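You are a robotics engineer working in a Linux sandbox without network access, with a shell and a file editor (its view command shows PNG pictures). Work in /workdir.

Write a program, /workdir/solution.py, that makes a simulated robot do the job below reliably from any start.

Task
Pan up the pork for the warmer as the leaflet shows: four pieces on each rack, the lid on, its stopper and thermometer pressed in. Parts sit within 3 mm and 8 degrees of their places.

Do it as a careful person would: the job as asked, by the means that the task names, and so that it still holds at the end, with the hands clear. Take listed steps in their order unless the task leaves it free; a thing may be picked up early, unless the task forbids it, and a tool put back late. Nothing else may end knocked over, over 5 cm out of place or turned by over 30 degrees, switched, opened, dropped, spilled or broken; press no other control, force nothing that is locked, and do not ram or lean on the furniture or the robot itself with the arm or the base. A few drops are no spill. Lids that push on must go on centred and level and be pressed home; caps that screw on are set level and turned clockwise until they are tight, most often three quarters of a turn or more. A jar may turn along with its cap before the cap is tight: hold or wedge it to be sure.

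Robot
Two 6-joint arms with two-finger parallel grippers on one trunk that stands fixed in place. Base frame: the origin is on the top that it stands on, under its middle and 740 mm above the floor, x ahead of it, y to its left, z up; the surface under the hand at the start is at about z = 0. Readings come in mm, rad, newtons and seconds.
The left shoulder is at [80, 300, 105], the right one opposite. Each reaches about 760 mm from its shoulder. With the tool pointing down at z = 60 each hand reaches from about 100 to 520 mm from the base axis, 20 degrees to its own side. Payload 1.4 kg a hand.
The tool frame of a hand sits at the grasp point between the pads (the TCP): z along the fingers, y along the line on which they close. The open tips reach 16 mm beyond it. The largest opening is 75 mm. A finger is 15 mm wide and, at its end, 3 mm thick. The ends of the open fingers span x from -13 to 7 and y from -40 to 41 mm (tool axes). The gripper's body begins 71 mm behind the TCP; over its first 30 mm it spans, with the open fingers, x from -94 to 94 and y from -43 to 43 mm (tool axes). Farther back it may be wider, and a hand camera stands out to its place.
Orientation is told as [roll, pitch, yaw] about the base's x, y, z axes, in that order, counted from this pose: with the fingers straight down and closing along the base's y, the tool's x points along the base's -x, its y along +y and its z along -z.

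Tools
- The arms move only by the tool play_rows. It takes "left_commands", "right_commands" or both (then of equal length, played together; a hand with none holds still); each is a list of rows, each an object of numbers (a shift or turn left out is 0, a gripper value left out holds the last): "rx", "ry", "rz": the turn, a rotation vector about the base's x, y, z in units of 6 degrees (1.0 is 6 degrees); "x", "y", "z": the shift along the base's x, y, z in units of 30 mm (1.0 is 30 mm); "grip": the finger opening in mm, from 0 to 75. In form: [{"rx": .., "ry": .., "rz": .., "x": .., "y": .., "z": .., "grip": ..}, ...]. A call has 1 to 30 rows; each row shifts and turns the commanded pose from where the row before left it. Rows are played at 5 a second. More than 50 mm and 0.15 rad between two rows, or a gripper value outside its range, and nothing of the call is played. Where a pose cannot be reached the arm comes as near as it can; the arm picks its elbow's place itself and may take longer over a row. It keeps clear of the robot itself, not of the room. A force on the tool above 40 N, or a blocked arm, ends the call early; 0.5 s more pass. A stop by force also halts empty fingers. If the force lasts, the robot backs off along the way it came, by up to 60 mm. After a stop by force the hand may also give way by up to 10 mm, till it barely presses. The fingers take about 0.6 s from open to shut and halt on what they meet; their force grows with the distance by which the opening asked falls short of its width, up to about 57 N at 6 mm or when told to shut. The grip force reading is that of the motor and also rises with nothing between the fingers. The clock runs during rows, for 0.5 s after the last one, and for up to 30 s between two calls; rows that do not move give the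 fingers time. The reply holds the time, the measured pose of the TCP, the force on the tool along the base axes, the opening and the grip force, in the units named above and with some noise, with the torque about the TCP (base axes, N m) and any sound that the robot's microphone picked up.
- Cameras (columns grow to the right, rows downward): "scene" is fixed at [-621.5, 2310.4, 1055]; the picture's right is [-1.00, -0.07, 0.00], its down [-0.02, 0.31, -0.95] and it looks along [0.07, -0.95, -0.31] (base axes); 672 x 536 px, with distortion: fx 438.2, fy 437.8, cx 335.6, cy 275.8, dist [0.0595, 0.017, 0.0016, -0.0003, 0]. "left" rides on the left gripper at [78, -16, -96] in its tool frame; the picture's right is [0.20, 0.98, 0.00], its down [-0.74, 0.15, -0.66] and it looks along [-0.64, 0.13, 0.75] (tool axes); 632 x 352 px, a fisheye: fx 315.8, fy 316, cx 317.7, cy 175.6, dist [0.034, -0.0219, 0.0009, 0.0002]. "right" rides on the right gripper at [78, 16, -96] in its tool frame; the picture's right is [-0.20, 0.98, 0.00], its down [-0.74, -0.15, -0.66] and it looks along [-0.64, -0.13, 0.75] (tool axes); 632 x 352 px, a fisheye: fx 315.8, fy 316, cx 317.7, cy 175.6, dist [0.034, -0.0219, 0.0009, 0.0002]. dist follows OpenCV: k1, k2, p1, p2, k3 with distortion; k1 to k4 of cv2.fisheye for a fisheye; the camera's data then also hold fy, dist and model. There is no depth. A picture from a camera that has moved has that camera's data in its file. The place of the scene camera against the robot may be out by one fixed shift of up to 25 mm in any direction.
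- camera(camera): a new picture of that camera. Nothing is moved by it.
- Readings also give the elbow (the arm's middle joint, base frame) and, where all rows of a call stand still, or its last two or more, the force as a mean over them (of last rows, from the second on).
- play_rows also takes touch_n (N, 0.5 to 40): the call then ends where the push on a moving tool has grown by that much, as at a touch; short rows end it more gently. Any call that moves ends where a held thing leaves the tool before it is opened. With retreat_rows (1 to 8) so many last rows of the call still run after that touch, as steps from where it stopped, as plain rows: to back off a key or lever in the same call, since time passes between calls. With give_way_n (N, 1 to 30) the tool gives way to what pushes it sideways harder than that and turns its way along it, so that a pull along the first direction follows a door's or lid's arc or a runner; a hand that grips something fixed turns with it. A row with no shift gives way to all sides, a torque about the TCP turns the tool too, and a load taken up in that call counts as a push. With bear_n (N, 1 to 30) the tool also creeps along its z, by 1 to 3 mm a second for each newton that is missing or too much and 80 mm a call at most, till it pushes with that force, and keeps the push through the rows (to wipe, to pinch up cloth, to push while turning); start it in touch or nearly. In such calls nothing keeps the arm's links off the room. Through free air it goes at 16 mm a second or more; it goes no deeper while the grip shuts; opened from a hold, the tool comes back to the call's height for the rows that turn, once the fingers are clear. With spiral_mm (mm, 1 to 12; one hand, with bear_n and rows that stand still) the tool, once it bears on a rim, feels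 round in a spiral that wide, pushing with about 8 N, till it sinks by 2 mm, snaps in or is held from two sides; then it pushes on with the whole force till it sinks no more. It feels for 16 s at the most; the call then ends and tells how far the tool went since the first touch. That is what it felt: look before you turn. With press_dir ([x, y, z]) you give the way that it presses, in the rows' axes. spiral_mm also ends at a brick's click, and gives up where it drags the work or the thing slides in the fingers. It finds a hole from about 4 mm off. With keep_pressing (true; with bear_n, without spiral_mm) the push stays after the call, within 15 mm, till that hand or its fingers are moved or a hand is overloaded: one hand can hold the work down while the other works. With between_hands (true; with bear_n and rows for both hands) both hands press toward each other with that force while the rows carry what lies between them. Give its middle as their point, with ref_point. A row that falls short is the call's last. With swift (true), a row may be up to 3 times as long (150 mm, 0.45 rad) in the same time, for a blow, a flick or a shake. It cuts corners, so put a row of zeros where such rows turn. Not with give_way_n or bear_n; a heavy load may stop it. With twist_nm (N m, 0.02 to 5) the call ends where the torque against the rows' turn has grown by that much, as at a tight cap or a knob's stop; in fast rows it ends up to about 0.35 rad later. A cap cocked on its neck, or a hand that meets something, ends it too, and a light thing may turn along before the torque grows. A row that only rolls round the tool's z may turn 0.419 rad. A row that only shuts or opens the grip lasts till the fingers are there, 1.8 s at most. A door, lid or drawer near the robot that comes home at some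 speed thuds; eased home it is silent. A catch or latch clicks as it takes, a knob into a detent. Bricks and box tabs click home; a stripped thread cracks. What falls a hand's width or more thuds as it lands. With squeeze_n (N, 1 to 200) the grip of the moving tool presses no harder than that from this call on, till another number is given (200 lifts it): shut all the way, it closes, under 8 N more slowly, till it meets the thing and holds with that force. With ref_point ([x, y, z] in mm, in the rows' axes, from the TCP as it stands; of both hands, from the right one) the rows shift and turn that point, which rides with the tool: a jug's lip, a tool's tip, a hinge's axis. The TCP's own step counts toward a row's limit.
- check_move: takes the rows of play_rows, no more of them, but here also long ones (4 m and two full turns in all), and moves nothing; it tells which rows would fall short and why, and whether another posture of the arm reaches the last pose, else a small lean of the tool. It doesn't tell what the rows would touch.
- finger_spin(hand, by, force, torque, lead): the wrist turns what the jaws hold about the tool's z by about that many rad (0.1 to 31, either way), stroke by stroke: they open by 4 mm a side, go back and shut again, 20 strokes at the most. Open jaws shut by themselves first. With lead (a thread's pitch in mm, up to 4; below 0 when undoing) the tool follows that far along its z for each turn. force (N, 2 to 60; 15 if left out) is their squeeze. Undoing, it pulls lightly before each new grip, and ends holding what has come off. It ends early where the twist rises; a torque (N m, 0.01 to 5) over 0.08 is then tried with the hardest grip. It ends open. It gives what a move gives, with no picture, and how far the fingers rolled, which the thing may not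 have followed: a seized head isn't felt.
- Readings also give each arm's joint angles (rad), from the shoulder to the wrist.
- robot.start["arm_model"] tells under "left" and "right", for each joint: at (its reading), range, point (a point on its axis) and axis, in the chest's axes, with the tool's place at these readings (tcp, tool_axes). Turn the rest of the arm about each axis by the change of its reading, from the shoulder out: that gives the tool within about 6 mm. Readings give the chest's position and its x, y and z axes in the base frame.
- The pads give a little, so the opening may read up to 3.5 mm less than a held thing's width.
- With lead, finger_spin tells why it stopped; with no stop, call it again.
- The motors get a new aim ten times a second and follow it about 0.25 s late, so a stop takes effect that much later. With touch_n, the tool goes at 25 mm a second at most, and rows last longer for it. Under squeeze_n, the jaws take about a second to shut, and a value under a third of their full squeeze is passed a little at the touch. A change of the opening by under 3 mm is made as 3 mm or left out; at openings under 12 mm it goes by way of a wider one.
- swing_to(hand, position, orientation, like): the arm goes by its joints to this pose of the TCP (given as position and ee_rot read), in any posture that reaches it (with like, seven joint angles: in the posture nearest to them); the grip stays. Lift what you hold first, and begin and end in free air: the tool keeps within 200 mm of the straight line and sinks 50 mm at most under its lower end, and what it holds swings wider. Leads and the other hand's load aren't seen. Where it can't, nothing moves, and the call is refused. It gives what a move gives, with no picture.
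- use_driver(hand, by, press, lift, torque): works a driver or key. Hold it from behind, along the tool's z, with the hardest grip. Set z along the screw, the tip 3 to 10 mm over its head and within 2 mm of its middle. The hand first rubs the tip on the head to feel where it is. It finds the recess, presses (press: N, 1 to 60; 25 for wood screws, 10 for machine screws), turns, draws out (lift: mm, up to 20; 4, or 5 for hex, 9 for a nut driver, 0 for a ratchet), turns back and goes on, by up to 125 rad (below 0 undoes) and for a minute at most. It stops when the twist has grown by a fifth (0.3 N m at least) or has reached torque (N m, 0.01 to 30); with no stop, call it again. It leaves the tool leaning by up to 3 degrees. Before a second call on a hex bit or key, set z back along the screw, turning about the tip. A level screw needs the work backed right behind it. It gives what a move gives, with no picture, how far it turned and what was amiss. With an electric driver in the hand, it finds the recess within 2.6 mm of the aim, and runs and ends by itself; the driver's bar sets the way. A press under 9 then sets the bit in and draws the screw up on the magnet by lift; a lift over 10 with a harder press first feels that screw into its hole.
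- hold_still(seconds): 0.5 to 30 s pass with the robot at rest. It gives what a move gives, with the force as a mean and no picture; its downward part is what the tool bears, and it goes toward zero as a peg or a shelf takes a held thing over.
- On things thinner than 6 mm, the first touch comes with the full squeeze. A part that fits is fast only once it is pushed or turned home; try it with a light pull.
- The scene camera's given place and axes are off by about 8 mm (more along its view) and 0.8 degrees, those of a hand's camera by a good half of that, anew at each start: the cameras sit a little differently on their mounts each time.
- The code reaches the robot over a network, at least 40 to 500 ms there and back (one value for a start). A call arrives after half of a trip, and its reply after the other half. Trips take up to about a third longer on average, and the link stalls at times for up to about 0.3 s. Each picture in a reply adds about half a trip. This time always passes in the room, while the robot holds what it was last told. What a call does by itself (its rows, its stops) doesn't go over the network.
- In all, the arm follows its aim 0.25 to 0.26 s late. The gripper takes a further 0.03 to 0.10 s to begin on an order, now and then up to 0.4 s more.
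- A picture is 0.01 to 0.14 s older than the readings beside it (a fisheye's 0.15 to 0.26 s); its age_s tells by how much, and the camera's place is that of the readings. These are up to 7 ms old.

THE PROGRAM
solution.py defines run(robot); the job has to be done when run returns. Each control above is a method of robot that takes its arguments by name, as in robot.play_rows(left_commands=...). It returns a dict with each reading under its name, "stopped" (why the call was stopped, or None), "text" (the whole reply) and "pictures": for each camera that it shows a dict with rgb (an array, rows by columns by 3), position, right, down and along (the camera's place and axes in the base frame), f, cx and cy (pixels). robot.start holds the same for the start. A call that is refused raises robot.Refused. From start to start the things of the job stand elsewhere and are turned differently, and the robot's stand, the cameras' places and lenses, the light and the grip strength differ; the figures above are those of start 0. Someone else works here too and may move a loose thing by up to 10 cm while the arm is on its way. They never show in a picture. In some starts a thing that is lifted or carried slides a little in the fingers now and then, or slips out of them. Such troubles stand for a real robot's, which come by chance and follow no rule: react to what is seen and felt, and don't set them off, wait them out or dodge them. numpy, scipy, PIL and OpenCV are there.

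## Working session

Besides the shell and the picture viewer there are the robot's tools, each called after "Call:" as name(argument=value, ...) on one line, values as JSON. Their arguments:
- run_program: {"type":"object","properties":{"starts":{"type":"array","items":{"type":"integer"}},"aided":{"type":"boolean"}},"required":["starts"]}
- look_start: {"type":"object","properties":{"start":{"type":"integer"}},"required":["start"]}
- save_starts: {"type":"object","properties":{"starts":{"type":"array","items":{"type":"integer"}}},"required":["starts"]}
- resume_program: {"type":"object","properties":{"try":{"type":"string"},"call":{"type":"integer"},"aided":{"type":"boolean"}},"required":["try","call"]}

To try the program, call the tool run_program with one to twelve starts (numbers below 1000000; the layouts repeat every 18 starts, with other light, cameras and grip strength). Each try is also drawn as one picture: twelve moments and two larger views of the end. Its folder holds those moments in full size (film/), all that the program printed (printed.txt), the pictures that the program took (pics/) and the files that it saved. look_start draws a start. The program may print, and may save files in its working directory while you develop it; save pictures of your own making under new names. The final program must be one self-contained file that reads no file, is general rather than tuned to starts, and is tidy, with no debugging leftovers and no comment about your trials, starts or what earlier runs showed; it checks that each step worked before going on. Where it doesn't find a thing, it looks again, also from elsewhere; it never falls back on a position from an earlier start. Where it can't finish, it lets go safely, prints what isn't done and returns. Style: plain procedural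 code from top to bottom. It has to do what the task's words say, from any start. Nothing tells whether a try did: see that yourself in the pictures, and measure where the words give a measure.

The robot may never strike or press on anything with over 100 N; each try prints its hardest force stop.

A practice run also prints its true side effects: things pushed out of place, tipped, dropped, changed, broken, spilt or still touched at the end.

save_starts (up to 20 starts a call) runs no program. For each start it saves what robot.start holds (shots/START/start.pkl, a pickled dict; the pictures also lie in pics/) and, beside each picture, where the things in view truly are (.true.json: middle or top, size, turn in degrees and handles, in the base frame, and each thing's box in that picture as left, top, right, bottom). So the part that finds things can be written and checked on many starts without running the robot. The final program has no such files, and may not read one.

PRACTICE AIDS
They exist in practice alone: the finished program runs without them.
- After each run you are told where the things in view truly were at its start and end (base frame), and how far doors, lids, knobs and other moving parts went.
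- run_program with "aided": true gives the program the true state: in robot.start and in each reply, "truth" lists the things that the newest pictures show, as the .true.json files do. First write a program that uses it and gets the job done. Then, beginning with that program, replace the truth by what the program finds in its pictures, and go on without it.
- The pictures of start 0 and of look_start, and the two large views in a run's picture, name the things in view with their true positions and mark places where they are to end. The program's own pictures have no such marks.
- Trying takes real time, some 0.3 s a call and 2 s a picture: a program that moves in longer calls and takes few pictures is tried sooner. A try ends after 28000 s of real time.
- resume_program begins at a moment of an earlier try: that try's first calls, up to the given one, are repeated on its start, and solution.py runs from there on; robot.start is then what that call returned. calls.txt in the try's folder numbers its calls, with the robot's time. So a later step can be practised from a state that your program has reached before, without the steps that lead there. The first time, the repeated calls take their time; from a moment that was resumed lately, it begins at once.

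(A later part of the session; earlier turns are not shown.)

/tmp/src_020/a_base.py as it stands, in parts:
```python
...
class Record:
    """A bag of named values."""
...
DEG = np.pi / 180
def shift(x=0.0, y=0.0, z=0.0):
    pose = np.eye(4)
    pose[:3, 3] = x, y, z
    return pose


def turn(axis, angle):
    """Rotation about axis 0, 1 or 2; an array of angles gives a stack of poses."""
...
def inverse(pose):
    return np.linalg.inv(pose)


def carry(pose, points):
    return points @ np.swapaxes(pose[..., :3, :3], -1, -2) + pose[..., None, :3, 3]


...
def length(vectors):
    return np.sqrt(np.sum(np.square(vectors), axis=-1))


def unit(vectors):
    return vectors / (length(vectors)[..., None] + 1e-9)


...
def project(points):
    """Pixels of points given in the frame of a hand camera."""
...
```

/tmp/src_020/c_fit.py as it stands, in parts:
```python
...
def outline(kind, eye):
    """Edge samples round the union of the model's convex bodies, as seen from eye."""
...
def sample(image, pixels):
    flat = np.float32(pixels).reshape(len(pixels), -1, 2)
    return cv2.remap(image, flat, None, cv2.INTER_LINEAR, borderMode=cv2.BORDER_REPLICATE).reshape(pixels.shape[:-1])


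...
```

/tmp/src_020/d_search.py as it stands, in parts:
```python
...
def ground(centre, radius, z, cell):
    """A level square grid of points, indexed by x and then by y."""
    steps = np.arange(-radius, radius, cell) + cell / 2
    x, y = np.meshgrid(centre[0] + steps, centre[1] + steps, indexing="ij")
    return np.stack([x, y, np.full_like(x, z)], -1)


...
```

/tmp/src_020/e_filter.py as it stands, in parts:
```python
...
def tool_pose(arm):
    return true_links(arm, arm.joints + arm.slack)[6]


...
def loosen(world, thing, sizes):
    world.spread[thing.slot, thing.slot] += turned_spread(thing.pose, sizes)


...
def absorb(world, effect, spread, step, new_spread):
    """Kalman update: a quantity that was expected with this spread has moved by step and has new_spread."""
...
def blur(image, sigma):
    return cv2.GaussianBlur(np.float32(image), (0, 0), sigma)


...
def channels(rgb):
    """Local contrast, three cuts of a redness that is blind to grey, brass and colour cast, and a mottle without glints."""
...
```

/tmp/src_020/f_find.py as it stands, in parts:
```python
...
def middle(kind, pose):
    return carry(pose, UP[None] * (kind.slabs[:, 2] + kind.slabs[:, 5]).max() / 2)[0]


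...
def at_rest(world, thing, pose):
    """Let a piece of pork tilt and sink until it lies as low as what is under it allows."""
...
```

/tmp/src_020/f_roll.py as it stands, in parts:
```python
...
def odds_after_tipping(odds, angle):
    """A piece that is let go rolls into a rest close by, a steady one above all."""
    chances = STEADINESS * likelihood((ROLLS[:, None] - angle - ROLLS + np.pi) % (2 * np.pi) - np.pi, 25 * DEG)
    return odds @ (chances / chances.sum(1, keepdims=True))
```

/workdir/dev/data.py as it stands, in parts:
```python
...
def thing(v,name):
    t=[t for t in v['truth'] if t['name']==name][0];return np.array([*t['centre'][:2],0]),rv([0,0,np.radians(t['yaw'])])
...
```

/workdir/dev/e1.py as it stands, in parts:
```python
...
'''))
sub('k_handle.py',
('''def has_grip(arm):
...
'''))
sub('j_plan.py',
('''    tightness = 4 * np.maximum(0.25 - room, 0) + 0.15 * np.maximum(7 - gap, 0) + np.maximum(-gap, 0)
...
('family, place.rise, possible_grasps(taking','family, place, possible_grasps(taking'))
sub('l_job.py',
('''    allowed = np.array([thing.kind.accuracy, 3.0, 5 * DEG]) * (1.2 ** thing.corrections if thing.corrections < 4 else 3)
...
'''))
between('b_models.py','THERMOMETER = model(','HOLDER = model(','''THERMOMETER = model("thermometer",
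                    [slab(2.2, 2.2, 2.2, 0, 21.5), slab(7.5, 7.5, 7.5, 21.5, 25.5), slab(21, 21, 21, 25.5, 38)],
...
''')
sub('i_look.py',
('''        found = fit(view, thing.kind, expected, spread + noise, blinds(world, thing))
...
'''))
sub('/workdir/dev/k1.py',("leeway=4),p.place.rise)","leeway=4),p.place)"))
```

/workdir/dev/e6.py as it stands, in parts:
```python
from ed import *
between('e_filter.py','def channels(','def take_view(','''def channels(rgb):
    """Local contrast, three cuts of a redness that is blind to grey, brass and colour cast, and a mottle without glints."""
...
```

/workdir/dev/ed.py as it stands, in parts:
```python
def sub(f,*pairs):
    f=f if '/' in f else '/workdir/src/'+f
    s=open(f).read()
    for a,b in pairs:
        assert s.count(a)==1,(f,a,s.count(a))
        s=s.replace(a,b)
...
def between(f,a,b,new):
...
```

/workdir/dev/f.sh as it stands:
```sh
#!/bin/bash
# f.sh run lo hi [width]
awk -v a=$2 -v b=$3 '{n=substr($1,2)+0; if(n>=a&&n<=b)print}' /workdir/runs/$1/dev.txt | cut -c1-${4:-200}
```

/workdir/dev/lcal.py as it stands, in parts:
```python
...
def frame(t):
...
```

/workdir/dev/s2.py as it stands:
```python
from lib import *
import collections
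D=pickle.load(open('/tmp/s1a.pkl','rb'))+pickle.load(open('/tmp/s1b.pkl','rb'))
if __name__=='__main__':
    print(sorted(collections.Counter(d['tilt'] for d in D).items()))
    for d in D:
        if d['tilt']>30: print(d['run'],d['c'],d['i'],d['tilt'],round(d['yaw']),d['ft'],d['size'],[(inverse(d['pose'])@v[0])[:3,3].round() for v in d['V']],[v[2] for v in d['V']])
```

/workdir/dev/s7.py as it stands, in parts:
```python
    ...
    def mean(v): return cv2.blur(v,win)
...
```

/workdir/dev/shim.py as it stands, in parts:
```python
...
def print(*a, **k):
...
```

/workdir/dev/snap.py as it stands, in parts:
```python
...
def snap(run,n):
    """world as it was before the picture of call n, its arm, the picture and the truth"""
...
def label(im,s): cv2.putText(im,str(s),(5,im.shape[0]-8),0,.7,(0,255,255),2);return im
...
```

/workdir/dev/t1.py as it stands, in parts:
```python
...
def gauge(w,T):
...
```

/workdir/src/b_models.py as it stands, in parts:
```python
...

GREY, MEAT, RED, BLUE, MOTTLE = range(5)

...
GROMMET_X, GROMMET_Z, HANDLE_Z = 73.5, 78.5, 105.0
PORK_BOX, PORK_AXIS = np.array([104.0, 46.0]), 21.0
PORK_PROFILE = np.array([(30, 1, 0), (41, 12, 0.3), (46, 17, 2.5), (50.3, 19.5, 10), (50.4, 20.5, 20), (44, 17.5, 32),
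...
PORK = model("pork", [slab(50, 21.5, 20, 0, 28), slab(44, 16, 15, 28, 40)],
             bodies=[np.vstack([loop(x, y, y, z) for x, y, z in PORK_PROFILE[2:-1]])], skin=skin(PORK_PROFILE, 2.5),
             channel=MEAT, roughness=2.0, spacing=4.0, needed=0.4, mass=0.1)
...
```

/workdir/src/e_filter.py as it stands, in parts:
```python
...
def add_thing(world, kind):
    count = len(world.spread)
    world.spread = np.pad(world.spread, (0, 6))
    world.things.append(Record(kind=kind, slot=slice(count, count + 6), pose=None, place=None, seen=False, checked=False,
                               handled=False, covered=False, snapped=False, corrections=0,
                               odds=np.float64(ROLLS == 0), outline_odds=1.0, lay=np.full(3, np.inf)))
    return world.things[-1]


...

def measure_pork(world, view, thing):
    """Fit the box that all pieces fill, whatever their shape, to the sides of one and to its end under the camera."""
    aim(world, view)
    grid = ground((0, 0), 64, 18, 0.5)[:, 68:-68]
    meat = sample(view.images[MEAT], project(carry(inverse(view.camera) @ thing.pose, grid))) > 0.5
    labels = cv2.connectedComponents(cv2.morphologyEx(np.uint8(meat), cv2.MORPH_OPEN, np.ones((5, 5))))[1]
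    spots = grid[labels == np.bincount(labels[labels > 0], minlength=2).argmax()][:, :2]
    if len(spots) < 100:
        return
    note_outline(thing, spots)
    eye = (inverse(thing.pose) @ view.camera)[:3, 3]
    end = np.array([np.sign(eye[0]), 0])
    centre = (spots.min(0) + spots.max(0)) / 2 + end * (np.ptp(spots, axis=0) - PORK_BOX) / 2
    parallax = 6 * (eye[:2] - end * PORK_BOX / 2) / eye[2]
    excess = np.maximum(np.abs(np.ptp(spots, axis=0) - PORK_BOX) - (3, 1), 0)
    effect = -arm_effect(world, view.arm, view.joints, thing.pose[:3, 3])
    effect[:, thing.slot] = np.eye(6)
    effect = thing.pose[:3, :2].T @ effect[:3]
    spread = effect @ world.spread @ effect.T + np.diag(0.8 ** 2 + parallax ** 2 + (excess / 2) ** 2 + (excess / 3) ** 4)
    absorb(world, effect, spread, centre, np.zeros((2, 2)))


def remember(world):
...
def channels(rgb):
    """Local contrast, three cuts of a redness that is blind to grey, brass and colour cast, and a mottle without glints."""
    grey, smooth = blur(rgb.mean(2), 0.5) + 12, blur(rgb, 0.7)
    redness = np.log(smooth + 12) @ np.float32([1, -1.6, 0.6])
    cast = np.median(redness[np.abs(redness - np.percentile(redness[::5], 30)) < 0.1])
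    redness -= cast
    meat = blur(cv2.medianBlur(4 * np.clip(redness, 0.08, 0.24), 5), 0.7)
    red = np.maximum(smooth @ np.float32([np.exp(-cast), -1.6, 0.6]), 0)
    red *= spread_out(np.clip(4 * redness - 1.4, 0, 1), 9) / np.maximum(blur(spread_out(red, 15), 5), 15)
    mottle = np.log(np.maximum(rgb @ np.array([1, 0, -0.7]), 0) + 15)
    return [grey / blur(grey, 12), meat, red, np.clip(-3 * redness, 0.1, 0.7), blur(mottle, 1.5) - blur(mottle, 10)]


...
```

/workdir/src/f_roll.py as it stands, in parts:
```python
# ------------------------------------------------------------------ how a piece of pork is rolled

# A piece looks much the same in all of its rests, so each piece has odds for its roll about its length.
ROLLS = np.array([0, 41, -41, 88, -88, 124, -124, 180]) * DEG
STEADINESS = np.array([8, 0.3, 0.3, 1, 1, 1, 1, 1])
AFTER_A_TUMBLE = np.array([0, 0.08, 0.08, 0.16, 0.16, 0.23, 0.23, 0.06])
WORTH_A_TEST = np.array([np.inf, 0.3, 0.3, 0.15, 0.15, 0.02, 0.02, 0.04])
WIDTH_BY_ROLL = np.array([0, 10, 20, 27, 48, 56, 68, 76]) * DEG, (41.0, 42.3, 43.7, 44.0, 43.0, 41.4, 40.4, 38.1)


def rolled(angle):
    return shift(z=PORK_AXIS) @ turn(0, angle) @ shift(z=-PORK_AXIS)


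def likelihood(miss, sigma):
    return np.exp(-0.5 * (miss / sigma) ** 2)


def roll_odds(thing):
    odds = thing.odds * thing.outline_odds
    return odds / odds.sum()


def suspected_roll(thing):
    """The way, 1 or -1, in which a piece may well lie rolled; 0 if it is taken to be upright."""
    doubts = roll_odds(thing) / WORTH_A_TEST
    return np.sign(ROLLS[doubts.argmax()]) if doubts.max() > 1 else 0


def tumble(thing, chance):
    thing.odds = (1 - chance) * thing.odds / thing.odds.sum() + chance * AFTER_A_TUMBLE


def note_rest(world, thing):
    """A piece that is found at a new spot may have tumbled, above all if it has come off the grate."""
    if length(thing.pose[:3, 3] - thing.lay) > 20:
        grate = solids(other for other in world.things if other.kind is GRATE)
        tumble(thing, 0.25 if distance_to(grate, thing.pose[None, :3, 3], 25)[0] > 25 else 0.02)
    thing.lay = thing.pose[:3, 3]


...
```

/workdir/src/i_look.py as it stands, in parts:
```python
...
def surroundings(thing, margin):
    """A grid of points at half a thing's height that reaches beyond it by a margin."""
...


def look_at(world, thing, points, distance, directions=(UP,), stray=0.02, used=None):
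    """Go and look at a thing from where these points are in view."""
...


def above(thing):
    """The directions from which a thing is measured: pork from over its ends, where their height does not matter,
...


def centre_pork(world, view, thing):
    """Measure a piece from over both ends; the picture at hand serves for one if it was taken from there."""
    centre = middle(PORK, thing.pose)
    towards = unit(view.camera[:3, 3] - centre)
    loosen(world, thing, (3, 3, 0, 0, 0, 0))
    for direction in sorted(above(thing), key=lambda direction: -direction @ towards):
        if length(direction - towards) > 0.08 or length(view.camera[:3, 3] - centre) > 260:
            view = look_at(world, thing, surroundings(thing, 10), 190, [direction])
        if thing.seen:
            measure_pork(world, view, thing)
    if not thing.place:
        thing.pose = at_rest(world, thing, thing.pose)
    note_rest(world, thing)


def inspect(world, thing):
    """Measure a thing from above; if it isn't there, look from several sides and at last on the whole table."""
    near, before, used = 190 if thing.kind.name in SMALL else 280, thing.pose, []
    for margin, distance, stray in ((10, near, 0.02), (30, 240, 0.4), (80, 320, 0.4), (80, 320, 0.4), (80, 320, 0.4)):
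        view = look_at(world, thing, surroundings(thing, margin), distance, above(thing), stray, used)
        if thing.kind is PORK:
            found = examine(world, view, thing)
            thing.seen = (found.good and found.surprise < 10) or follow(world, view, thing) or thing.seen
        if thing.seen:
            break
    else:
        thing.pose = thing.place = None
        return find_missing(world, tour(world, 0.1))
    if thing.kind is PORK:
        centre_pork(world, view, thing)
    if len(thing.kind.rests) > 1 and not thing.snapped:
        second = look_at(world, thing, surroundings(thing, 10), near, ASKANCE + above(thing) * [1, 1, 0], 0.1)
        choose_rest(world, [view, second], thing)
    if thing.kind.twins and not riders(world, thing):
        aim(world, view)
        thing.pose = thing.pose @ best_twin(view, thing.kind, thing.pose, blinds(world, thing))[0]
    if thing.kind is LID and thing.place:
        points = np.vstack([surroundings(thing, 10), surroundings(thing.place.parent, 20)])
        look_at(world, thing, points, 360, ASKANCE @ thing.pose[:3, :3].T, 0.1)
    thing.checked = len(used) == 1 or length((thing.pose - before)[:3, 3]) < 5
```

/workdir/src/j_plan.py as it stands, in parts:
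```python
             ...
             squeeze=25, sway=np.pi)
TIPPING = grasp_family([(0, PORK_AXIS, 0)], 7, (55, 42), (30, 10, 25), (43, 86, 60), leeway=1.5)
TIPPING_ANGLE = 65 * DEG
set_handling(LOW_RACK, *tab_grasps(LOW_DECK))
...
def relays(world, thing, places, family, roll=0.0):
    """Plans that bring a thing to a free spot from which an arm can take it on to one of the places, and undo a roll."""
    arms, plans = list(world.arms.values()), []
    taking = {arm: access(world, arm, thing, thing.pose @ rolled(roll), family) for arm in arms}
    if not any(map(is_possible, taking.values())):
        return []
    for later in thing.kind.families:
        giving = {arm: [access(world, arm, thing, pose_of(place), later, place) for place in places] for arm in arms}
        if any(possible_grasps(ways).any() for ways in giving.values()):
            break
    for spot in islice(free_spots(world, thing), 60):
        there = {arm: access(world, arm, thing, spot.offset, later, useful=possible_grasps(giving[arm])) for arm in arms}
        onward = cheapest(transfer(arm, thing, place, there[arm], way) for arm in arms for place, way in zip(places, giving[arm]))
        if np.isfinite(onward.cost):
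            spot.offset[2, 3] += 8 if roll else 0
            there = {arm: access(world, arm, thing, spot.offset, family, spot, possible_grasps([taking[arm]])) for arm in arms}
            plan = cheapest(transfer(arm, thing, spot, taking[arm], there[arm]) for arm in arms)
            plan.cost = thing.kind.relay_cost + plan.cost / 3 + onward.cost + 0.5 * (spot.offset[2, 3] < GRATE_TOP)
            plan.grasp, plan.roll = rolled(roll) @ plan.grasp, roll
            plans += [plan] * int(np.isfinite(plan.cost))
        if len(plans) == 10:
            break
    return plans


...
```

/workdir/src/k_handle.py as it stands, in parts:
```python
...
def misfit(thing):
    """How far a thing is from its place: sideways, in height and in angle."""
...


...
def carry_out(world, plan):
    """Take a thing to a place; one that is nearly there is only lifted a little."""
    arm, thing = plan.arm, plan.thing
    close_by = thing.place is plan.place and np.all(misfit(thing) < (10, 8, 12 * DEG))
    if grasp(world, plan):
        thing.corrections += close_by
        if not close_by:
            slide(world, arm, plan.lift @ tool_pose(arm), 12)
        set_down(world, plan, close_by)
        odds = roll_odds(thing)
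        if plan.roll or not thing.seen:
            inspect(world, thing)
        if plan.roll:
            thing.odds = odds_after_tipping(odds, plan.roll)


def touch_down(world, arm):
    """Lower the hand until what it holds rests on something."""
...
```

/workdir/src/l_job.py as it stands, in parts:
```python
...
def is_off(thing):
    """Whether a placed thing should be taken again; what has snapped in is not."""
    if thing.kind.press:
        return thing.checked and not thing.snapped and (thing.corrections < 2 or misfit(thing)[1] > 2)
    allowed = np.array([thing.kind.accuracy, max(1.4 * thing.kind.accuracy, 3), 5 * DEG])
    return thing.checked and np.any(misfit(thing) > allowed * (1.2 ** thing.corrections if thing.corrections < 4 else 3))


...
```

```bash
cd /workdir; cp -r src /tmp/src_021; cd dev; cat > /tmp/e.py <<'E'
import sys;sys.path.insert(0,'/workdir/dev')
from ed import *
sub('b_models.py',("GREY, MEAT, RED, BLUE, MOTTLE = range(5)","GREY, MEAT, RED, BLUE, FLESH, MOTTLE, GRAIN = range(7)"),("np.array([104.0, 46.0])","np.array([104.0, 45.5])"))
sub('e_filter.py',
('''    """Local contrast, three cuts of a redness that is blind to grey, brass and colour cast, and a mottle without glints."""''',
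'''    """Local contrast, four cuts of a redness that is blind to grey, brass and colour cast, and the meat's
    coarse and fine pattern without its glints."""'''),
('''    mottle = np.log(np.maximum(rgb @ np.array([1, 0, -0.7]), 0) + 15)
    return [grey / blur(grey, 12), meat, red, np.clip(-3 * redness, 0.1, 0.7), blur(mottle, 1.5) - blur(mottle, 10)]''',
'''    flesh = blur(rgb, 1) @ np.float32([np.exp(-cast) + 0.3, -1.6, 0.6])
    pattern = np.log(np.maximum(rgb @ np.array([1, 0, -0.7]), 0) + 15)
    return [grey / blur(grey, 12), meat, red, np.clip(-3 * redness, 0.1, 0.7), flesh,
            blur(pattern, 1.5) - blur(pattern, 10), blur(pattern, 0.8) - blur(pattern, 4)]'''),
("odds=np.float64(ROLLS == 0), outline_odds=1.0,","odds=np.float64(ROLLS == 0), shape_odds=1.0,"))
between('e_filter.py','def measure_pork','    eye = (inverse(thing.pose) @ view.camera)','''def silhouette(view, thing):
    """The spots that a piece of pork covers in the level plane through its middle, in its own frame."""
    grid = ground((0, 0), 64, 18, 0.5)[:, 68:-68]
    pixels = project(carry(inverse(view.camera) @ thing.pose, grid))
    flesh, core = sample(view.images[FLESH], pixels), np.all(np.abs(grid[..., :2]) < (35, 12), -1)
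    meat = (sample(view.images[MEAT], pixels) > 0.36) & (flesh > 0.3 * np.median(flesh[core]))
    labels = cv2.connectedComponents(cv2.morphologyEx(np.uint8(meat), cv2.MORPH_OPEN, np.ones((11, 5))))[1]
    return grid[labels == np.bincount(labels[labels > 0], minlength=2).argmax()][:, :2]


def measure_pork(world, view, thing):
    """Fit the box that all pieces fill, whatever their shape, to the sides of one and to its end under the camera."""
    aim(world, view)
    spots = silhouette(view, thing)
    if len(spots) < 5000:
        return False
''')
sub('e_filter.py',("    absorb(world, effect, spread, centre, np.zeros((2, 2)))\n","    absorb(world, effect, spread, centre, np.zeros((2, 2)))\n    return True\n"))
open('/workdir/src/f_roll.py','w').write('''# ------------------------------------------------------------------ how a piece of pork is rolled

# A piece looks much the same in all of its rests, so each piece has odds for its roll about its length.
ROLLS = np.array([0, 41, 88, 124, 180, -124, -88, -41]) * DEG
AFTER_A_TUMBLE = np.array([0, 0.08, 0.16, 0.23, 0.06, 0.23, 0.16, 0.08])
WIDTH_BY_ROLL = np.array([0, 10, 20, 27, 48, 56, 68, 76]) * DEG, (41.0, 42.3, 43.7, 44.0, 43.0, 41.4, 40.4, 38.1)
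# Per roll: the top's height, the root of its arch across, its arch along, its skew, and the bend of the outline.
SHAPES = np.array([(39.1, 2.0, 2.1, 0.0, 0.0), (43.3, 2.85, 1.7, -2.0, 0.4), (42.3, 1.6, 0.9, -0.7, 1.1),
                   (45.6, 3.35, 1.3, -4.1, 0.6), (38.8, 0.95, 0.2, 0.0, 0.0)])
SHAPES = np.vstack([SHAPES, SHAPES[3:0:-1] * (1, 1, 1, -1, -1)])
SHAPE_SIZES = np.array([1.3, 0.22, 0.7, 1.2, 0.32])
SWEEP = np.stack(np.meshgrid(np.arange(-36.0, 37), np.arange(-19.0, 20), np.arange(20.0, 54), indexing="ij"), -1)


def rolled(angle):
    return shift(z=PORK_AXIS) @ turn(0, angle) @ shift(z=-PORK_AXIS)


def likelihood(miss, sigma):
    return np.exp(-0.5 * (miss / sigma) ** 2)


def roll_odds(thing):
    odds = thing.odds * thing.shape_odds
    return odds / odds.sum()


def suspected_roll(thing):
    """The way, 1 or -1, in which a piece most likely lies rolled; 0 if it is upright."""
    return np.sign(ROLLS[roll_odds(thing).argmax()])


def tumble(thing, chance):
    thing.odds = (1 - chance) * thing.odds / thing.odds.sum() + chance * AFTER_A_TUMBLE


def top_of(views, pose):
    """Rows of x, y, the height at which two pictures of a piece match best there, and how well they do."""
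    def grain(view, side):
        points = carry(inverse(view.camera) @ pose @ shift(y=side), SWEEP.reshape(len(SWEEP), -1, 3))
        return sample(view.images[GRAIN], project(points)).reshape(SWEEP.shape[:3])

    def match(first, second):
        both, one, other = (cv2.blur(values, (5, 13)) for values in (first * second, first ** 2, second ** 2))
        return cv2.blur(both / np.sqrt(one * other + 1e-7), (3, 5))[6:-6, 3:-3].reshape(-1, SWEEP.shape[2])

    reference = grain(views[0], 0)
    matches = max((match(reference, grain(views[1], side)) for side in range(-2, 3)), key=lambda rows: rows.max(1).mean())
    weights = np.exp(60 * np.float64(matches))
    return np.c_[SWEEP[6:-6, 3:-3, 0, :2].reshape(-1, 2), weights @ SWEEP[0, 0, :, 2] / weights.sum(1), matches.max(1)]


def bend_of(spots):
    """Seen from above, the ends of a rolled piece bend toward its flat side."""
    x, y = (spots - spots.mean(0)).T
    return (y - x * (x @ y) / (x @ x)) @ x ** 2 / (x @ x)


def note_shape(world, views, thing):
    """Judge a piece's roll by its shape in two pictures from above; one that is found at a new spot may have tumbled."""
    tumble(thing, 0.1 if length(thing.pose[:3, 3] - thing.lay) > 20 else 0.005)
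    thing.lay = thing.pose[:3, 3]
    for view in views:
        aim(world, view)
    x, y, heights, matches = (top_of(views, thing.pose) / (30, 15, 1, 1)).T
    terms, misses = np.c_[x ** 0, -y ** 2, -x ** 2, y ** 3, x, y, x * y], heights - np.median(heights)
    for width in (6, 3, 1.5, 1.5):
        trust = matches ** 2 / np.hypot(1, misses / width)
        surface = np.linalg.lstsq(terms * trust[:, None], heights * trust, rcond=None)[0]
        misses = heights - terms @ surface
    if matches.mean() > 0.6:
        bend = np.mean([bend_of(silhouette(view, thing)) for view in views])
        shape = np.r_[surface[0], np.sqrt(max(surface[1], 0.5)), surface[2:4], bend]
        thing.shape_odds = np.prod((1 + ((shape - SHAPES) / SHAPE_SIZES) ** 2 / 6) ** -3.5, 1)


def note_pinch(arm, thing):
    """A piece is a little wider or narrower between the fingers as it is rolled against them."""
    _, y, z = (inverse(thing.pose) @ tool_pose(arm))[:3, 1]
    widths = np.interp(np.arcsin(np.abs(np.sin(ROLLS - np.arctan2(z, y)))), *WIDTH_BY_ROLL)
    thing.odds = thing.odds * (likelihood(arm.opening - widths, 0.7) + 0.004)


def note_tipping(thing, angle):
    """A piece that is let go rolls into a rest close by."""
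    chances = likelihood((ROLLS[:, None] - angle - ROLLS + np.pi) % (2 * np.pi) - np.pi, 25 * DEG)
    thing.odds, thing.shape_odds = roll_odds(thing) @ (chances / chances.sum(1, keepdims=True)), 1.0
''')
between('i_look.py','def centre_pork','def inspect','''def centre_pork(world, view, thing):
    """Measure a piece from over both ends; the picture at hand serves for one if it was taken from there."""
    centre, views = middle(PORK, thing.pose), []
    towards = unit(view.camera[:3, 3] - centre)
    loosen(world, thing, (3, 3, 0, 0, 0, 0))
    for direction in sorted(above(thing), key=lambda direction: -direction @ towards):
        if length(direction - towards) > 0.08 or length(view.camera[:3, 3] - centre) > 260:
            view = look_at(world, thing, surroundings(thing, 10), 190, [direction])
        if thing.seen and measure_pork(world, view, thing):
            views.append(view)
    if not thing.place:
        thing.pose = at_rest(world, thing, thing.pose)
    if len(views) == 2:
        note_shape(world, views, thing)


''')
sub('j_plan.py',("(30, 10, 25), (43, 86, 60), leeway=1.5)\nTIPPING_ANGLE = 65 * DEG","(40, 10, 30), (24, 48, 60), leeway=1.5)\nTIPPING_ANGLE = 48 * DEG"),
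("            spot.offset[2, 3] += 8 if roll else 0\n",""))
sub('k_handle.py',('''        odds = roll_odds(thing)
        if plan.roll or not thing.seen:
            inspect(world, thing)
        if plan.roll:
            thing.odds = odds_after_tipping(odds, plan.roll)
''','''        if plan.roll:
            note_tipping(thing, plan.roll)
        if plan.roll or not thing.seen:
            inspect(world, thing)
'''))
sub('l_job.py',("    return thing.checked and np.any(misfit(thing) > allowed * (1.2 ** thing.corrections if thing.corrections < 4 else 3))",
"    allowed *= 1.2 ** thing.corrections if thing.corrections < 4 else 3\n    return thing.checked and (np.any(misfit(thing) > allowed) or suspected_roll(thing) != 0)"))
E
python3 /tmp/e.py; cat > s8.py <<'E'
from s2 import *
np.set_printoptions(precision=1,suppress=True,linewidth=200)
aim=lambda w,v:None
import builtins
G=note_shape.__globals__;G['aim']=aim
R=[]
for d in D:
    vs=[Record(camera=v[0],images=channels(cv2.imread(v[1])[...,::-1].copy())) for v in d['V']]
    t=Record(pose=d['pose'],lay=np.full(3,np.inf),odds=np.float64(ROLLS==0),shape_odds=1.);note_shape(None,vs,t);o=roll_odds(t);R.append(o[0])
    if d['tilt']>30 or o[0]<.97: print(d['run'],d['c'],d['i'],d['tilt'],100*o,min(len(silhouette(v,t)) for v in vs))
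E
OMP_NUM_THREADS=1 python3 s8.py
```

```text
021_start55 [333, 335] 12 124 [ 0.   0.   0.   0.   0.  99.9  0.   0.1] 18191
021_start55 [398, 400] 12 124 [ 0.   0.   0.   0.   0.  99.9  0.   0.1] 18131
021_start55 [414, 416] 12 124 [ 0.   0.   0.   0.   0.  99.9  0.   0.1] 18257
021_start55 [429, 431] 12 124 [  0.   0.   0.   0.   0. 100.   0.   0.] 18208
021_start55 [457, 459] 12 180 [ 2.5  0.   0.   0.  97.5  0.   0.   0. ] 18498
021_start55 [757, 759] 12 180 [ 2.3  0.   0.   0.  97.7  0.   0.   0. ] 18067
021_start57 [170, 172] 14 0 [96.3  0.   3.7  0.   0.   0.   0.   0. ] 15725
021_start60 [377, 379] 13 124 [ 0.   0.   0.   0.   0.  99.9  0.   0.1] 18138
021_start60 [498, 500] 13 124 [  0.   0.   0.   0.   0. 100.   0.   0.] 18122
021_start60 [528, 530] 13 180 [ 1.8  0.   0.   0.  98.1  0.   0.   0. ] 18088
021_start60 [543, 545] 13 180 [ 1.7  0.   0.   0.  98.3  0.   0.   0. ] 18327
021_start60 [556, 558] 13 180 [ 1.4  0.   0.   0.  98.6  0.   0.   0. ] 18101
021_start60 [777, 779] 13 180 [12.8  0.   0.2  0.  86.9  0.   0.1  0. ] 18105
021_start60 [801, 803] 13 180 [ 2.7  0.   0.   0.  97.3  0.   0.   0. ] 17968
021_start61 [415, 418] 12 88 [ 0.6  0.  99.3  0.   0.   0.   0.   0. ] 15249
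021_start61 [656, 658] 12 88 [ 1.6  0.  98.3  0.   0.   0.   0.   0. ] 16390
021_start61 [683, 685] 12 41 [46.9  2.3  0.   0.   0.   0.2  0.  50.6] 17829
021_start61 [697, 699] 12 41 [ 3.6  1.2  0.   0.   0.   0.6  0.  94.5] 17869
021_start62 [517, 519] 7 0 [91.4  8.2  0.1  0.   0.   0.   0.   0.3] 15423
021_start63 [202, 204] 11 124 [ 0.   0.   0.   0.1  0.  97.6  0.   2.3] 19646
021_start63 [507, 509] 11 124 [ 0.1  0.3  0.   0.2  0.  65.6  0.  33.9] 19917
021_start63 [536, 538] 11 180 [11.7  0.   0.   0.  88.2  0.   0.   0. ] 18439
021_start63 [550, 552] 11 180 [ 5.2  0.   0.   0.  94.7  0.   0.   0. ] 18356
021_start63 [564, 566] 11 180 [ 5.7  0.   0.   0.  94.3  0.   0.   0. ] 18279
021_start63 [681, 683] 11 180 [ 3.7  0.   0.   0.  96.3  0.   0.   0. ] 18721
021_start63 [704, 706] 11 180 [ 2.7  0.   0.   0.  97.3  0.   0.   0. ] 18328
021_start63 [771, 773] 11 180 [ 2.9  0.   0.   0.  97.   0.   0.   0. ] 18591
021_start64 [210, 212] 14 124 [ 0.   0.7  0.  99.3  0.   0.   0.   0. ] 17339
021_start64 [420, 422] 8 15 [ 1.3  0.9  0.   0.   0.  36.3  0.  61.5] 16259
021_start64 [542, 544] 10 88 [ 3.3  0.   0.   0.   0.   0.  96.7  0. ] 16122
021_start64 [576, 578] 10 41 [ 2.8  1.1  0.   0.   0.   0.4  0.  95.6] 17897
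021_start64 [725, 727] 14 124 [ 0.   0.1  0.  99.9  0.   0.   0.   0. ] 18269
021_start64 [760, 762] 14 124 [ 0.   4.9  0.  95.   0.   0.   0.   0. ] 18150
021_start64 [791, 793] 14 41 [ 0.1 72.8  0.  27.1  0.   0.   0.   0. ] 17497
021_start64 [804, 806] 14 41 [ 0.  14.8  0.  85.2  0.   0.   0.   0. ] 17494
```

```bash
cd /workdir; dev/f.sh 021_start55 825 875 200; echo; dev/f.sh 021_start57 885 975 200
```

```text
[825 1414s]   look lid:0.6/0.47/2 sto:1.0/0.96/2 | lid True err [-5.1 -1.2 -0.7] yaw -0.1 tilt 0/0
[827 1421s]   look lid:0.5/0.76/3 sto:0.9/0.89/1 | lid True err [-4.9 -1.4 -0.7] yaw -0.3 tilt 0/0
[827 1421s] INSPECT lid 4 err [-5.1 -1.4 -0.7] yaw -0.2 tilt 0/0 => err [-4.9 -1.4 -0.7] yaw -0.3 tilt 0/0 [1.4 0.  0.7] TRUE off [2. 1.] z [55.0, 168.0] yaw -0 tilt 0
[829 1427s]   look lid:0.5/0.77/7 sto:1.0/0.97/3 the:0.2/0.44/1 | stopper True err [ 4.7 -2.6  0.3] yaw 0.0 tilt 0/0
[829 1427s] INSPECT stopper 15 err [ 4.3 -2.7  0.2] yaw 0.0 tilt 0/0 => err [ 4.7 -2.6  0.3] yaw 0.0 tilt 0/0 [0.8 0.  0.5] TRUE off [-0.5  0.9] z [125.0, 154.0] yaw 44 tilt 0
[831 1431s]   look the:1.0/0.58/1 hol:0.2/0.75/0 | thermometer True err [ 1.6 -3.5  1.7] yaw -0.0 tilt 5/0
[833 1434s]   look the:1.0/0.75/13 | thermometer True err [ 1.5 -3.4  1.7] yaw -0.0 tilt 4/0
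[833 1434s]   REST thermometer err [ 1.7 -3.4  1.7] yaw -0.0 tilt 4/0
[833 1434s] INSPECT thermometer 16 err [ 1.2 -3.4  1.8] yaw -0.0 tilt 5/0 => err [ 1.7 -3.4  1.7] yaw -0.0 tilt 4/0
[833 1434s] PLAN left thermometer 16 [575. 104.   2.] -> [319. 318. 112.]  cost 1.6 lean 34 tilt 4 true 0 cpu 174
[835 1443s]   look gra:0.8/0.60/8 the:1.0/0.75/17 hol:0.7/0.67/0 | thermometer True err [ 1.6 -2.6  1.4] yaw -0.0 tilt 4/0
[838 1448s]   look gra:0.7/0.46/14 the:1.0/0.67/15 hol:0.5/0.57/3 | None
[842 1453s]   settle 4  [-1.2 -2.   0.8] [0.2 0.3 1.7] 0.2 deg [0.5, 0.9, 0.2]
[843 1455s]   grip (0, 200) 40.2 50.6
[845 1458s]   TEXT stopped in row 6 (left hand): the held thing left the tool; the commanded pose is now the measured one | [] [[-0.9, -0.3, -0.9]]
[845 1458s] PRINT setback: the left arm was stopped: stopped in row 6 (left hand): the held thing left the tool; the commanded pose is now the measured one
[845 1458s] RECOVER <run_path>.Setback: the left arm was stopped: stopped in row 6 (left hand): the held thing left the tool; the commanded pose is now the measured one
[847 1460s]   grip (58,) 57.4 0.1
[849 1464s]   FOLLOW thermometer 16 True [-25.8 -47.   -4.9] err [ 3.8 -0.3 -5. ] yaw -0.0 tilt 4/180
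[849 1464s]   look the!:1.0/0.02/2 the:0.4/0.70/9 | thermometer True err [ 3.8 -0.3 -5. ] yaw -0.0 tilt 4/180
[851 1466s]   FOLLOW thermometer 16 True [-8.9  8.7 -6.4] err [ -5.5   7.2 -11.4] yaw -0.0 tilt 1/180
[851 1466s]   look the!:1.0/0.10/22 hol:0.4/0.54/2 the:1.0/0.51/6 | thermometer True err [ -5.5   7.2 -11.4] yaw -0.0 tilt 1/180
[851 1466s]   REST thermometer err [ -5.1   6.7 -12.5] yaw -0.0 tilt 1/180
[851 1466s] INSPECT thermometer 16 err [ 4.8 -2.6  0. ] yaw -0.0 tilt 0/0 => err [ -5.1   6.7 -12.5] yaw -0.0 tilt 1/180
[851 1466s] PLAN left thermometer 16 [543.  66. -12.] -> [319. 318. 112.]  cost 1.9 lean 27 tilt -0 true 180 cpu 178
[853 1476s]   FOLLOW thermometer 16 True [ -4.1 -15.4  -5.5] err [ -9.6  -9.  -18. ] yaw -0.0 tilt 1/180
[853 1476s]   look the!:1.0/0.04/3 hol:0.6/0.78/9 the:1.0/0.51/15 | thermometer True err [ -9.6  -9.  -18. ] yaw -0.0 tilt 1/180
[855 1480s]   FOLLOW thermometer 16 True [12.3  5.5  6.4] err [  2.2  -3.7 -11.7] yaw -0.0 tilt 2/180
[855 1480s]   look the!:1.0/-0.01/14 hol:0.3/0.55/3 the:1.0/0.53/9 | thermometer True err [  2.2  -3.7 -11.7] yaw -0.0 tilt 2/180
[857 1484s]   FOLLOW thermometer 16 True [-7.6 -7.  -4.7] err [ -4.7 -10.5 -16.4] yaw -0.0 tilt 0/180
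[857 1484s]   look the!:1.0/0.10/6 hol:0.2/0.80/1 the:1.0/0.56/12 | thermometer True err [ -4.7 -10.5 -16.4] yaw -0.0 tilt 0/180
[857 1484s]   REST thermometer err [ -2.   -6.8 -20.3] yaw -0.0 tilt 0/180
[857 1484s] INSPECT thermometer 16 err [ -9.6  -9.  -18. ] yaw -0.0 tilt 1/180 => err [ -2.   -6.8 -20.3] yaw -0.0 tilt 0/180
[857 1484s] PLAN left thermometer 16 [546.  53. -20.] -> [319. 318. 112.]  cost 4.1 lean 28 tilt -0 true 180 cpu 186
[859 1494s]   look gra:0.6/0.76/10 the:1.0/0.41/27 hol:0.8/0.40/3 | thermometer True err [ -1.1  -2.9 -23.2] yaw -0.0 tilt 1/180
[862 1498s]   look gra:0.3/0.53/11 the!:1.0/0.32/17 hol:0.6/0.61/9 | None
[862 1498s]   settle 0  [-0.9  0.  -1. ] [-0.9  0.  -1. ] 0.3 deg None
[863 1500s]   grip (0, 200) 39.9 51.3
[867 1508s]   held True [ 2.3 -0.4  1.2] [ 0.4  1.6 -0.2] err [ -2.7  -2.5 -24.9] yaw -0.0 tilt 2/179
[867 1508s]   look lid:0.5/0.62/3 sto:0.9/0.88/0 | lid True err [-4.8 -1.1 -0.5] yaw 0.2 tilt 0/0
[867 1508s]   settle 0  [-0.  -1.4 -0.2] [-0.  -1.4 -0.2] 1.8 deg None
[869 1510s]   held True [ 0.7  0.1 -0.5] [-0.1  0.7  0.2] err [ -2.4  -2.1 -25.6] yaw -0.0 tilt 1/180
[869 1510s]   look lid:0.5/0.52/1 sto:0.8/0.89/0 | None
[871 1513s]   settle 2  [-0.1 -0.  -1. ] [0.7 0.1 0.2] 0.2 deg [0.5, 0.0, -0.2]
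[873 1515s]   settle 2  [0.7 0.1 0.2] [-0.  -0.  -0.4] 0.3 deg [0.4, 0.3, -0.6]
[875 1518s] HOLE thermometer calls 4 h 4.7

[890 1645s]   settle 6  [1.2 3.5 2.5] [-0.8 -0.2  0.3] 0.3 deg [-0.8, -0.9, 0.0]
[899 1657s]   settle 8 BLOCKED [0.7 4.2 6.3] [-2.  -1.  -2.2] 0.4 deg [-0.1, -1.5, 1.0]
[900 1658s]   grip (36,) 35.8 0.1
[903 1661s]   look gra:0.2/0.50/6 lid:0.2/0.46/3 the:1.0/0.52/2 | thermometer True err [-0.9 -0.4 -0.7] yaw -0.0 tilt 55/56
[905 1666s]   look lid!:0.4/0.34/1 the:1.0/0.56/2 pan:0.2/0.86/4 | thermometer True err [ 0.3 -0.2 -1.3] yaw -0.0 tilt 55/56
[907 1669s]   look lid:0.6/0.49/5 sto:0.8/0.87/2 the:1.0/0.75/6 pan:0.2/0.77/1 | thermometer True err [ 0.2 -0.2 -1.3] yaw -0.0 tilt 56/56
[907 1669s]   REST thermometer err [ 0.1 -0.1 -1.3] yaw -0.0 tilt 56/56
[907 1669s] INSPECT thermometer 16 err [-0.9 -0.4 -0.7] yaw -0.0 tilt 55/56 => err [ 0.1 -0.1 -1.3] yaw -0.0 tilt 56/56
[907 1669s] PLAN left thermometer 16 [198. 147.   0.] -> [340. 181. 113.]  cost 1.5 lean 28 tilt 0 true 56 cpu 269
[911 1688s]   look gra:0.3/0.90/11 the:1.0/0.76/4 | thermometer True err [-0.6 -0.7 -1.2] yaw -0.0 tilt 56/56
[913 1691s]   TEXT None | ["left hand out of reach, approached as far as the arm can: row 1 (row 1: the arm would meet the robot's body; short by 4.0 mm and 0.0 rad)"] [[-1.4, 0.9, 1.0]]
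[914 1691s]   look gra:0.2/0.86/7 the:1.0/0.76/5 | None
[915 1692s]   TEXT None | ["left hand out of reach, approached as far as the arm can: row 1 (row 1: the arm would meet the robot's body; short by 5.0 mm and 0.0 rad)"] [[-0.1, 0.8, 0.3]]
[916 1694s]   settle 2 BLOCKED [-16.3   2.8  28.5] [-28.7   6.   56.7] 1.2 deg [0.6, 0.0, -0.6]
[916 1694s] PRINT setback: the fingers did not get round the thermometer
[916 1694s] RECOVER <run_path>.Setback: the fingers did not get round the thermometer
[917 1694s]   grip (58,) 58.0 0.0
[918 1696s]   TEXT None | ["left hand out of reach, approached as far as the arm can: row 3 (row 3: the arm would meet the robot's body; short by 10.0 mm and 0.105 rad)"] [[0.1, -0.3, -0.2]]
[918 1696s] PRINT setback: the left arm fell short of its goal
[918 1696s] PLAN left thermometer 16 [199. 146.   0.] -> [341. 181. 113.]  cost 2.4 lean 31 tilt -16 true 56 cpu 271
[920 1699s]   look the:1.0/0.77/1 | thermometer True err [ 0.1 -1.1 -0.3] yaw -0.0 tilt 56/56
[922 1702s]   TEXT None | ["left hand out of reach, approached as far as the arm can: row 4 (row 4: the arm would meet the robot's body; short by 6.0 mm and 0.0 rad)"] [[0.1, 0.4, -0.2]]
[923 1702s]   look the:1.0/0.79/1 | None
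[924 1704s]   TEXT None | ["left hand out of reach, approached as far as the arm can: row 1 (row 1: the arm would meet the robot's body; short by 5.0 mm and 0.0 rad)"] [[-1.4, 0.2, 0.0]]
[925 1705s]   settle 2 BLOCKED [-8.8 -1.6 14. ] [-14.8  -1.7  27.8] 1.3 deg [0.0, -0.1, -0.3]
[925 1705s] PRINT setback: the fingers did not get round the thermometer
[925 1705s] RECOVER <run_path>.Setback: the fingers did not get round the thermometer
[926 1706s]   grip (58,) 58.0 0.1
[927 1707s]   TEXT None | ["left hand out of reach, approached as far as the arm can: row 3 (row 3: the arm would meet the robot's body; short by 11.0 mm and 0.122 rad)"] [[0.3, 0.6, 0.4]]
[927 1707s] PRINT setback: the left arm fell short of its goal
[927 1707s] PLAN left thermometer 16 [199. 146.   2.] -> [341. 181. 113.]  cost 2.7 lean 25 tilt 8 true 56 cpu 273
[929 1716s]   look gra:0.6/0.68/3 lid:0.4/0.61/3 sto:0.5/0.80/3 the:1.0/0.43/22 | thermometer True err [-2.6  3.1  5. ] yaw -0.0 tilt 58/56
[932 1721s]   look gra:0.5/0.36/3 lid!:0.3/0.28/7 the:1.0/0.40/6 pan:0.2/0.68/1 | None
[933 1722s]   settle 1  [ 0.8 -0.9  0.8] [ 1.3  0.2 -1.1] 0.4 deg [-0.1, 0.2, -0.7]
[934 1724s]   grip (0, 200) 40.4 58.0
[939 1736s]   held True [ 1.3 -0.1  8.7] [-0.1  7.5  0.7] err [-0.   2.6  0.2] yaw -0.0 tilt 7/6
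[939 1736s]   look gra:0.6/0.87/3 lid:0.5/0.60/15 hol:1.0/0.75/3 | lid True err [ 0.7  0.4 -0.2] yaw -0.4 tilt 0/0
[940 1738s]   settle 1  [-4.2 -4.3 -5.4] [0.7 0.3 0.5] 0.2 deg [-0.7, -0.6, -0.2]
[942 1739s]   held True [0.2 0.3 0.3] [-0.3  0.4 -0. ] err [-0.2  2.4  0.2] yaw -0.0 tilt 1/6
[942 1739s]   look gra:0.7/0.85/4 lid:0.4/0.65/3 hol:1.0/0.75/2 | None
[945 1743s]   settle 3  [0.7 0.2 0.5] [-0.2  0.6 -0.6] 0.2 deg [-0.5, 0.3, -0.5]
[949 1748s]   settle 4  [-0.2  0.6 -0.6] [ 0.1 -0.3 -0.4] 0.1 deg [0.2, -0.2, -0.7]
[954 1756s]   settle 3  [-2.1  2.8  0.8] [0.7 0.2 0.3] 0.1 deg [-1.3, -0.3, -1.1]
[962 1766s]   settle 6  [4.7 3.6 1.4] [-0.3  0.8 -0.4] 0.1 deg [0.6, -0.2, -0.8]
[963 1768s] PRINT setback: the thermometer has slipped
[964 1769s] PRINT setback: the thermometer has slipped
[964 1769s] RECOVER <run_path>.Setback: the thermometer has slipped
[966 1772s]   grip (58,) 58.0 0.2
[969 1775s]   FOLLOW thermometer 16 True [-17.  -14.2   0.3] err [-2.1 -0.8  0.7] yaw 0.0 tilt 57/56
[969 1775s]   look gra:0.4/0.91/2 lid:0.3/0.70/2 the!:1.0/0.03/17 hol:0.8/0.82/2 the:1.0/0.87/1 | thermometer True err [-2.1 -0.8  0.7] yaw 0.0 tilt 57/56
[971 1778s]   look gra:0.2/0.62/1 lid!:0.2/0.50/37 the:1.0/0.84/0 | thermometer True err [-1.8 -0.6 -0.3] yaw 0.0 tilt 57/56
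[971 1778s]   REST thermometer err [-1.8 -0.7 -0.5] yaw 0.0 tilt 57/56
[971 1778s] INSPECT thermometer 16 err [-1.3  1.9 -6. ] yaw -0.0 tilt 0/6 => err [-1.8 -0.7 -0.5] yaw 0.0 tilt 57/56
[973 1785s]   look lid:0.6/0.55/1 sto:1.0/0.96/5 the:0.7/0.76/1 | lid True err [ 0.7  0.7 -0.2] yaw 0.4 tilt 0/0
[975 1788s]   look gra:0.9/0.74/0 lid:0.7/0.47/10 sto:1.0/0.93/0 the:1.0/0.67/1 pan:0.2/0.53/6 | lid True err [ 1.   0.7 -0.1] yaw 0.4 tilt 0/0
[975 1788s] INSPECT lid 4 err [ 0.6  0.8 -0.2] yaw 0.4 tilt 0/0 => err [ 1.   0.7 -0.1] yaw 0.4 tilt 0/0 [3.  1.3 1.4] TRUE off [ 1. -2.] z [55.0, 168.0] yaw 0 tilt 0
[975 1788s] PLAN left thermometer 16 [325. 170. 131.] -> [343. 182. 113.]  cost 4.0 lean 22 tilt -21 true 56 cpu 282
```

```bash
cd /workdir/dev; export OMP_NUM_THREADS=1; cat > /tmp/a.py <<'E'
import sys;sys.path.insert(0,'/workdir/dev')
from snap import *
ims=[]
for c in (849,851,853,855,857,859):
    w,arm,rgb,T=snap('021_start55',c);u=[u for u in T if u['name']=='pan thermometer'][0]
    cam=tool_pose(arm)@arm.camera;p=project(carry(inverse(w.gauge@cam),np.array([u['centre']],float)))[0].astype(int)
    x,y=np.clip(p[0]-60,0,512),np.clip(p[1]-60,0,232)
    ims.append(label(cv2.resize(np.uint8(255*(rgb[y:y+120,x:x+120,::-1]/255)**.7),None,fx=4,fy=4,interpolation=cv2.INTER_CUBIC),c))
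print(u)
grid(ims,3)
E
python3 /tmp/a.py; sed -n 30,72p ../src/d_search.py
```

```text
{'name': 'pan thermometer', 'centre': [548.0, 64.0, 19.0], 'size': [42.0, 42.0, 38.0], 'yaw': -98.0, 'tilt': 180, 'foot_top_z': [0.0, 39.0]}
        maps.append([cv2.dilate(layer, np.ones((4, 4)))[1::2, 1::2] for layer in layers])
    maps = np.array(maps)
    maps = np.concatenate([maps, maps[:, :2].max(1, keepdims=True)], 1)
    return np.int8(100 * (maps - 0.6 * maps.mean(0)))


def template(kind, rest):
    """About a hundred edge samples that show from anywhere above a thing."""
    if kind.sketch:
        return carry_edges(rest, np.vstack(kind.sketch))
    edges = edges_of(kind, rest, shift(z=2000))
    if kind.bodies:
        edges[len(kind.edges):, 2] = edges[len(kind.edges):, 2].mean()
    edges = edges[edges[:, 11] >= 0]
    return edges[::max(len(edges) // 110, 1)]


def search(view, kind, rest, centre, radius, count, cache):
    """The turns and level shifts of the pose rest, within radius of centre, that best explain a picture."""
    size = 2 * round(radius / CELL)
    edges = template(kind, rest)
    levels = [(kind.channel, z) for z in np.round(edges[:, 2] / 16 + 0.01) * 16]
    for channel, z in set(levels) - set(cache):
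        cache[channel, z] = edge_maps(view, channel, centre, (size / 2 + MARGIN) * CELL, z)
    normals = np.cross(edges[:, 3:6], UP)
    polarity = np.sign(np.sum(normals * edges[:, 6:9], 1))
    yaws = np.arange(0, kind.period + 0.01, 4 * DEG) if rest[2, 2] > 0.99 else np.arange(0, 360, 12) * DEG
    scores = np.zeros((len(yaws), size, size), np.int16)
    for score, yaw in zip(scores, yaws):
        cells = np.rint(carry(turn(2, yaw), edges[:, :3])[:, :2] / CELL).astype(int) + MARGIN
        facing = np.rint((np.arctan2(normals[:, 1], normals[:, 0]) + yaw + np.pi * (polarity < 0)) * 12 / np.pi) % 24
        layers = np.where(edges[:, 12] > 0, 2, np.where(polarity == 0, 3, facing // 12))
        for (i, j), level, direction, layer in zip(cells.tolist(), levels, (facing % 12).astype(int), layers.astype(int)):
            score += cache[level][direction, layer, i:i + size, j:j + size]
    best, best_yaw, poses = scores.max(0), yaws[scores.argmax(0)], []
    while len(poses) < count and best.max() > 15 * len(edges):
        i, j = np.unravel_index(best.argmax(), best.shape)
        x, y = centre[:2] + (np.array([i, j]) - size / 2 + 0.5) * CELL
        poses.append(shift(x, y) @ turn(2, best_yaw[i, j]) @ rest)
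        best[max(i - 4, 0):i + 5, max(j - 4, 0):j + 5] = 0
    return poses
```

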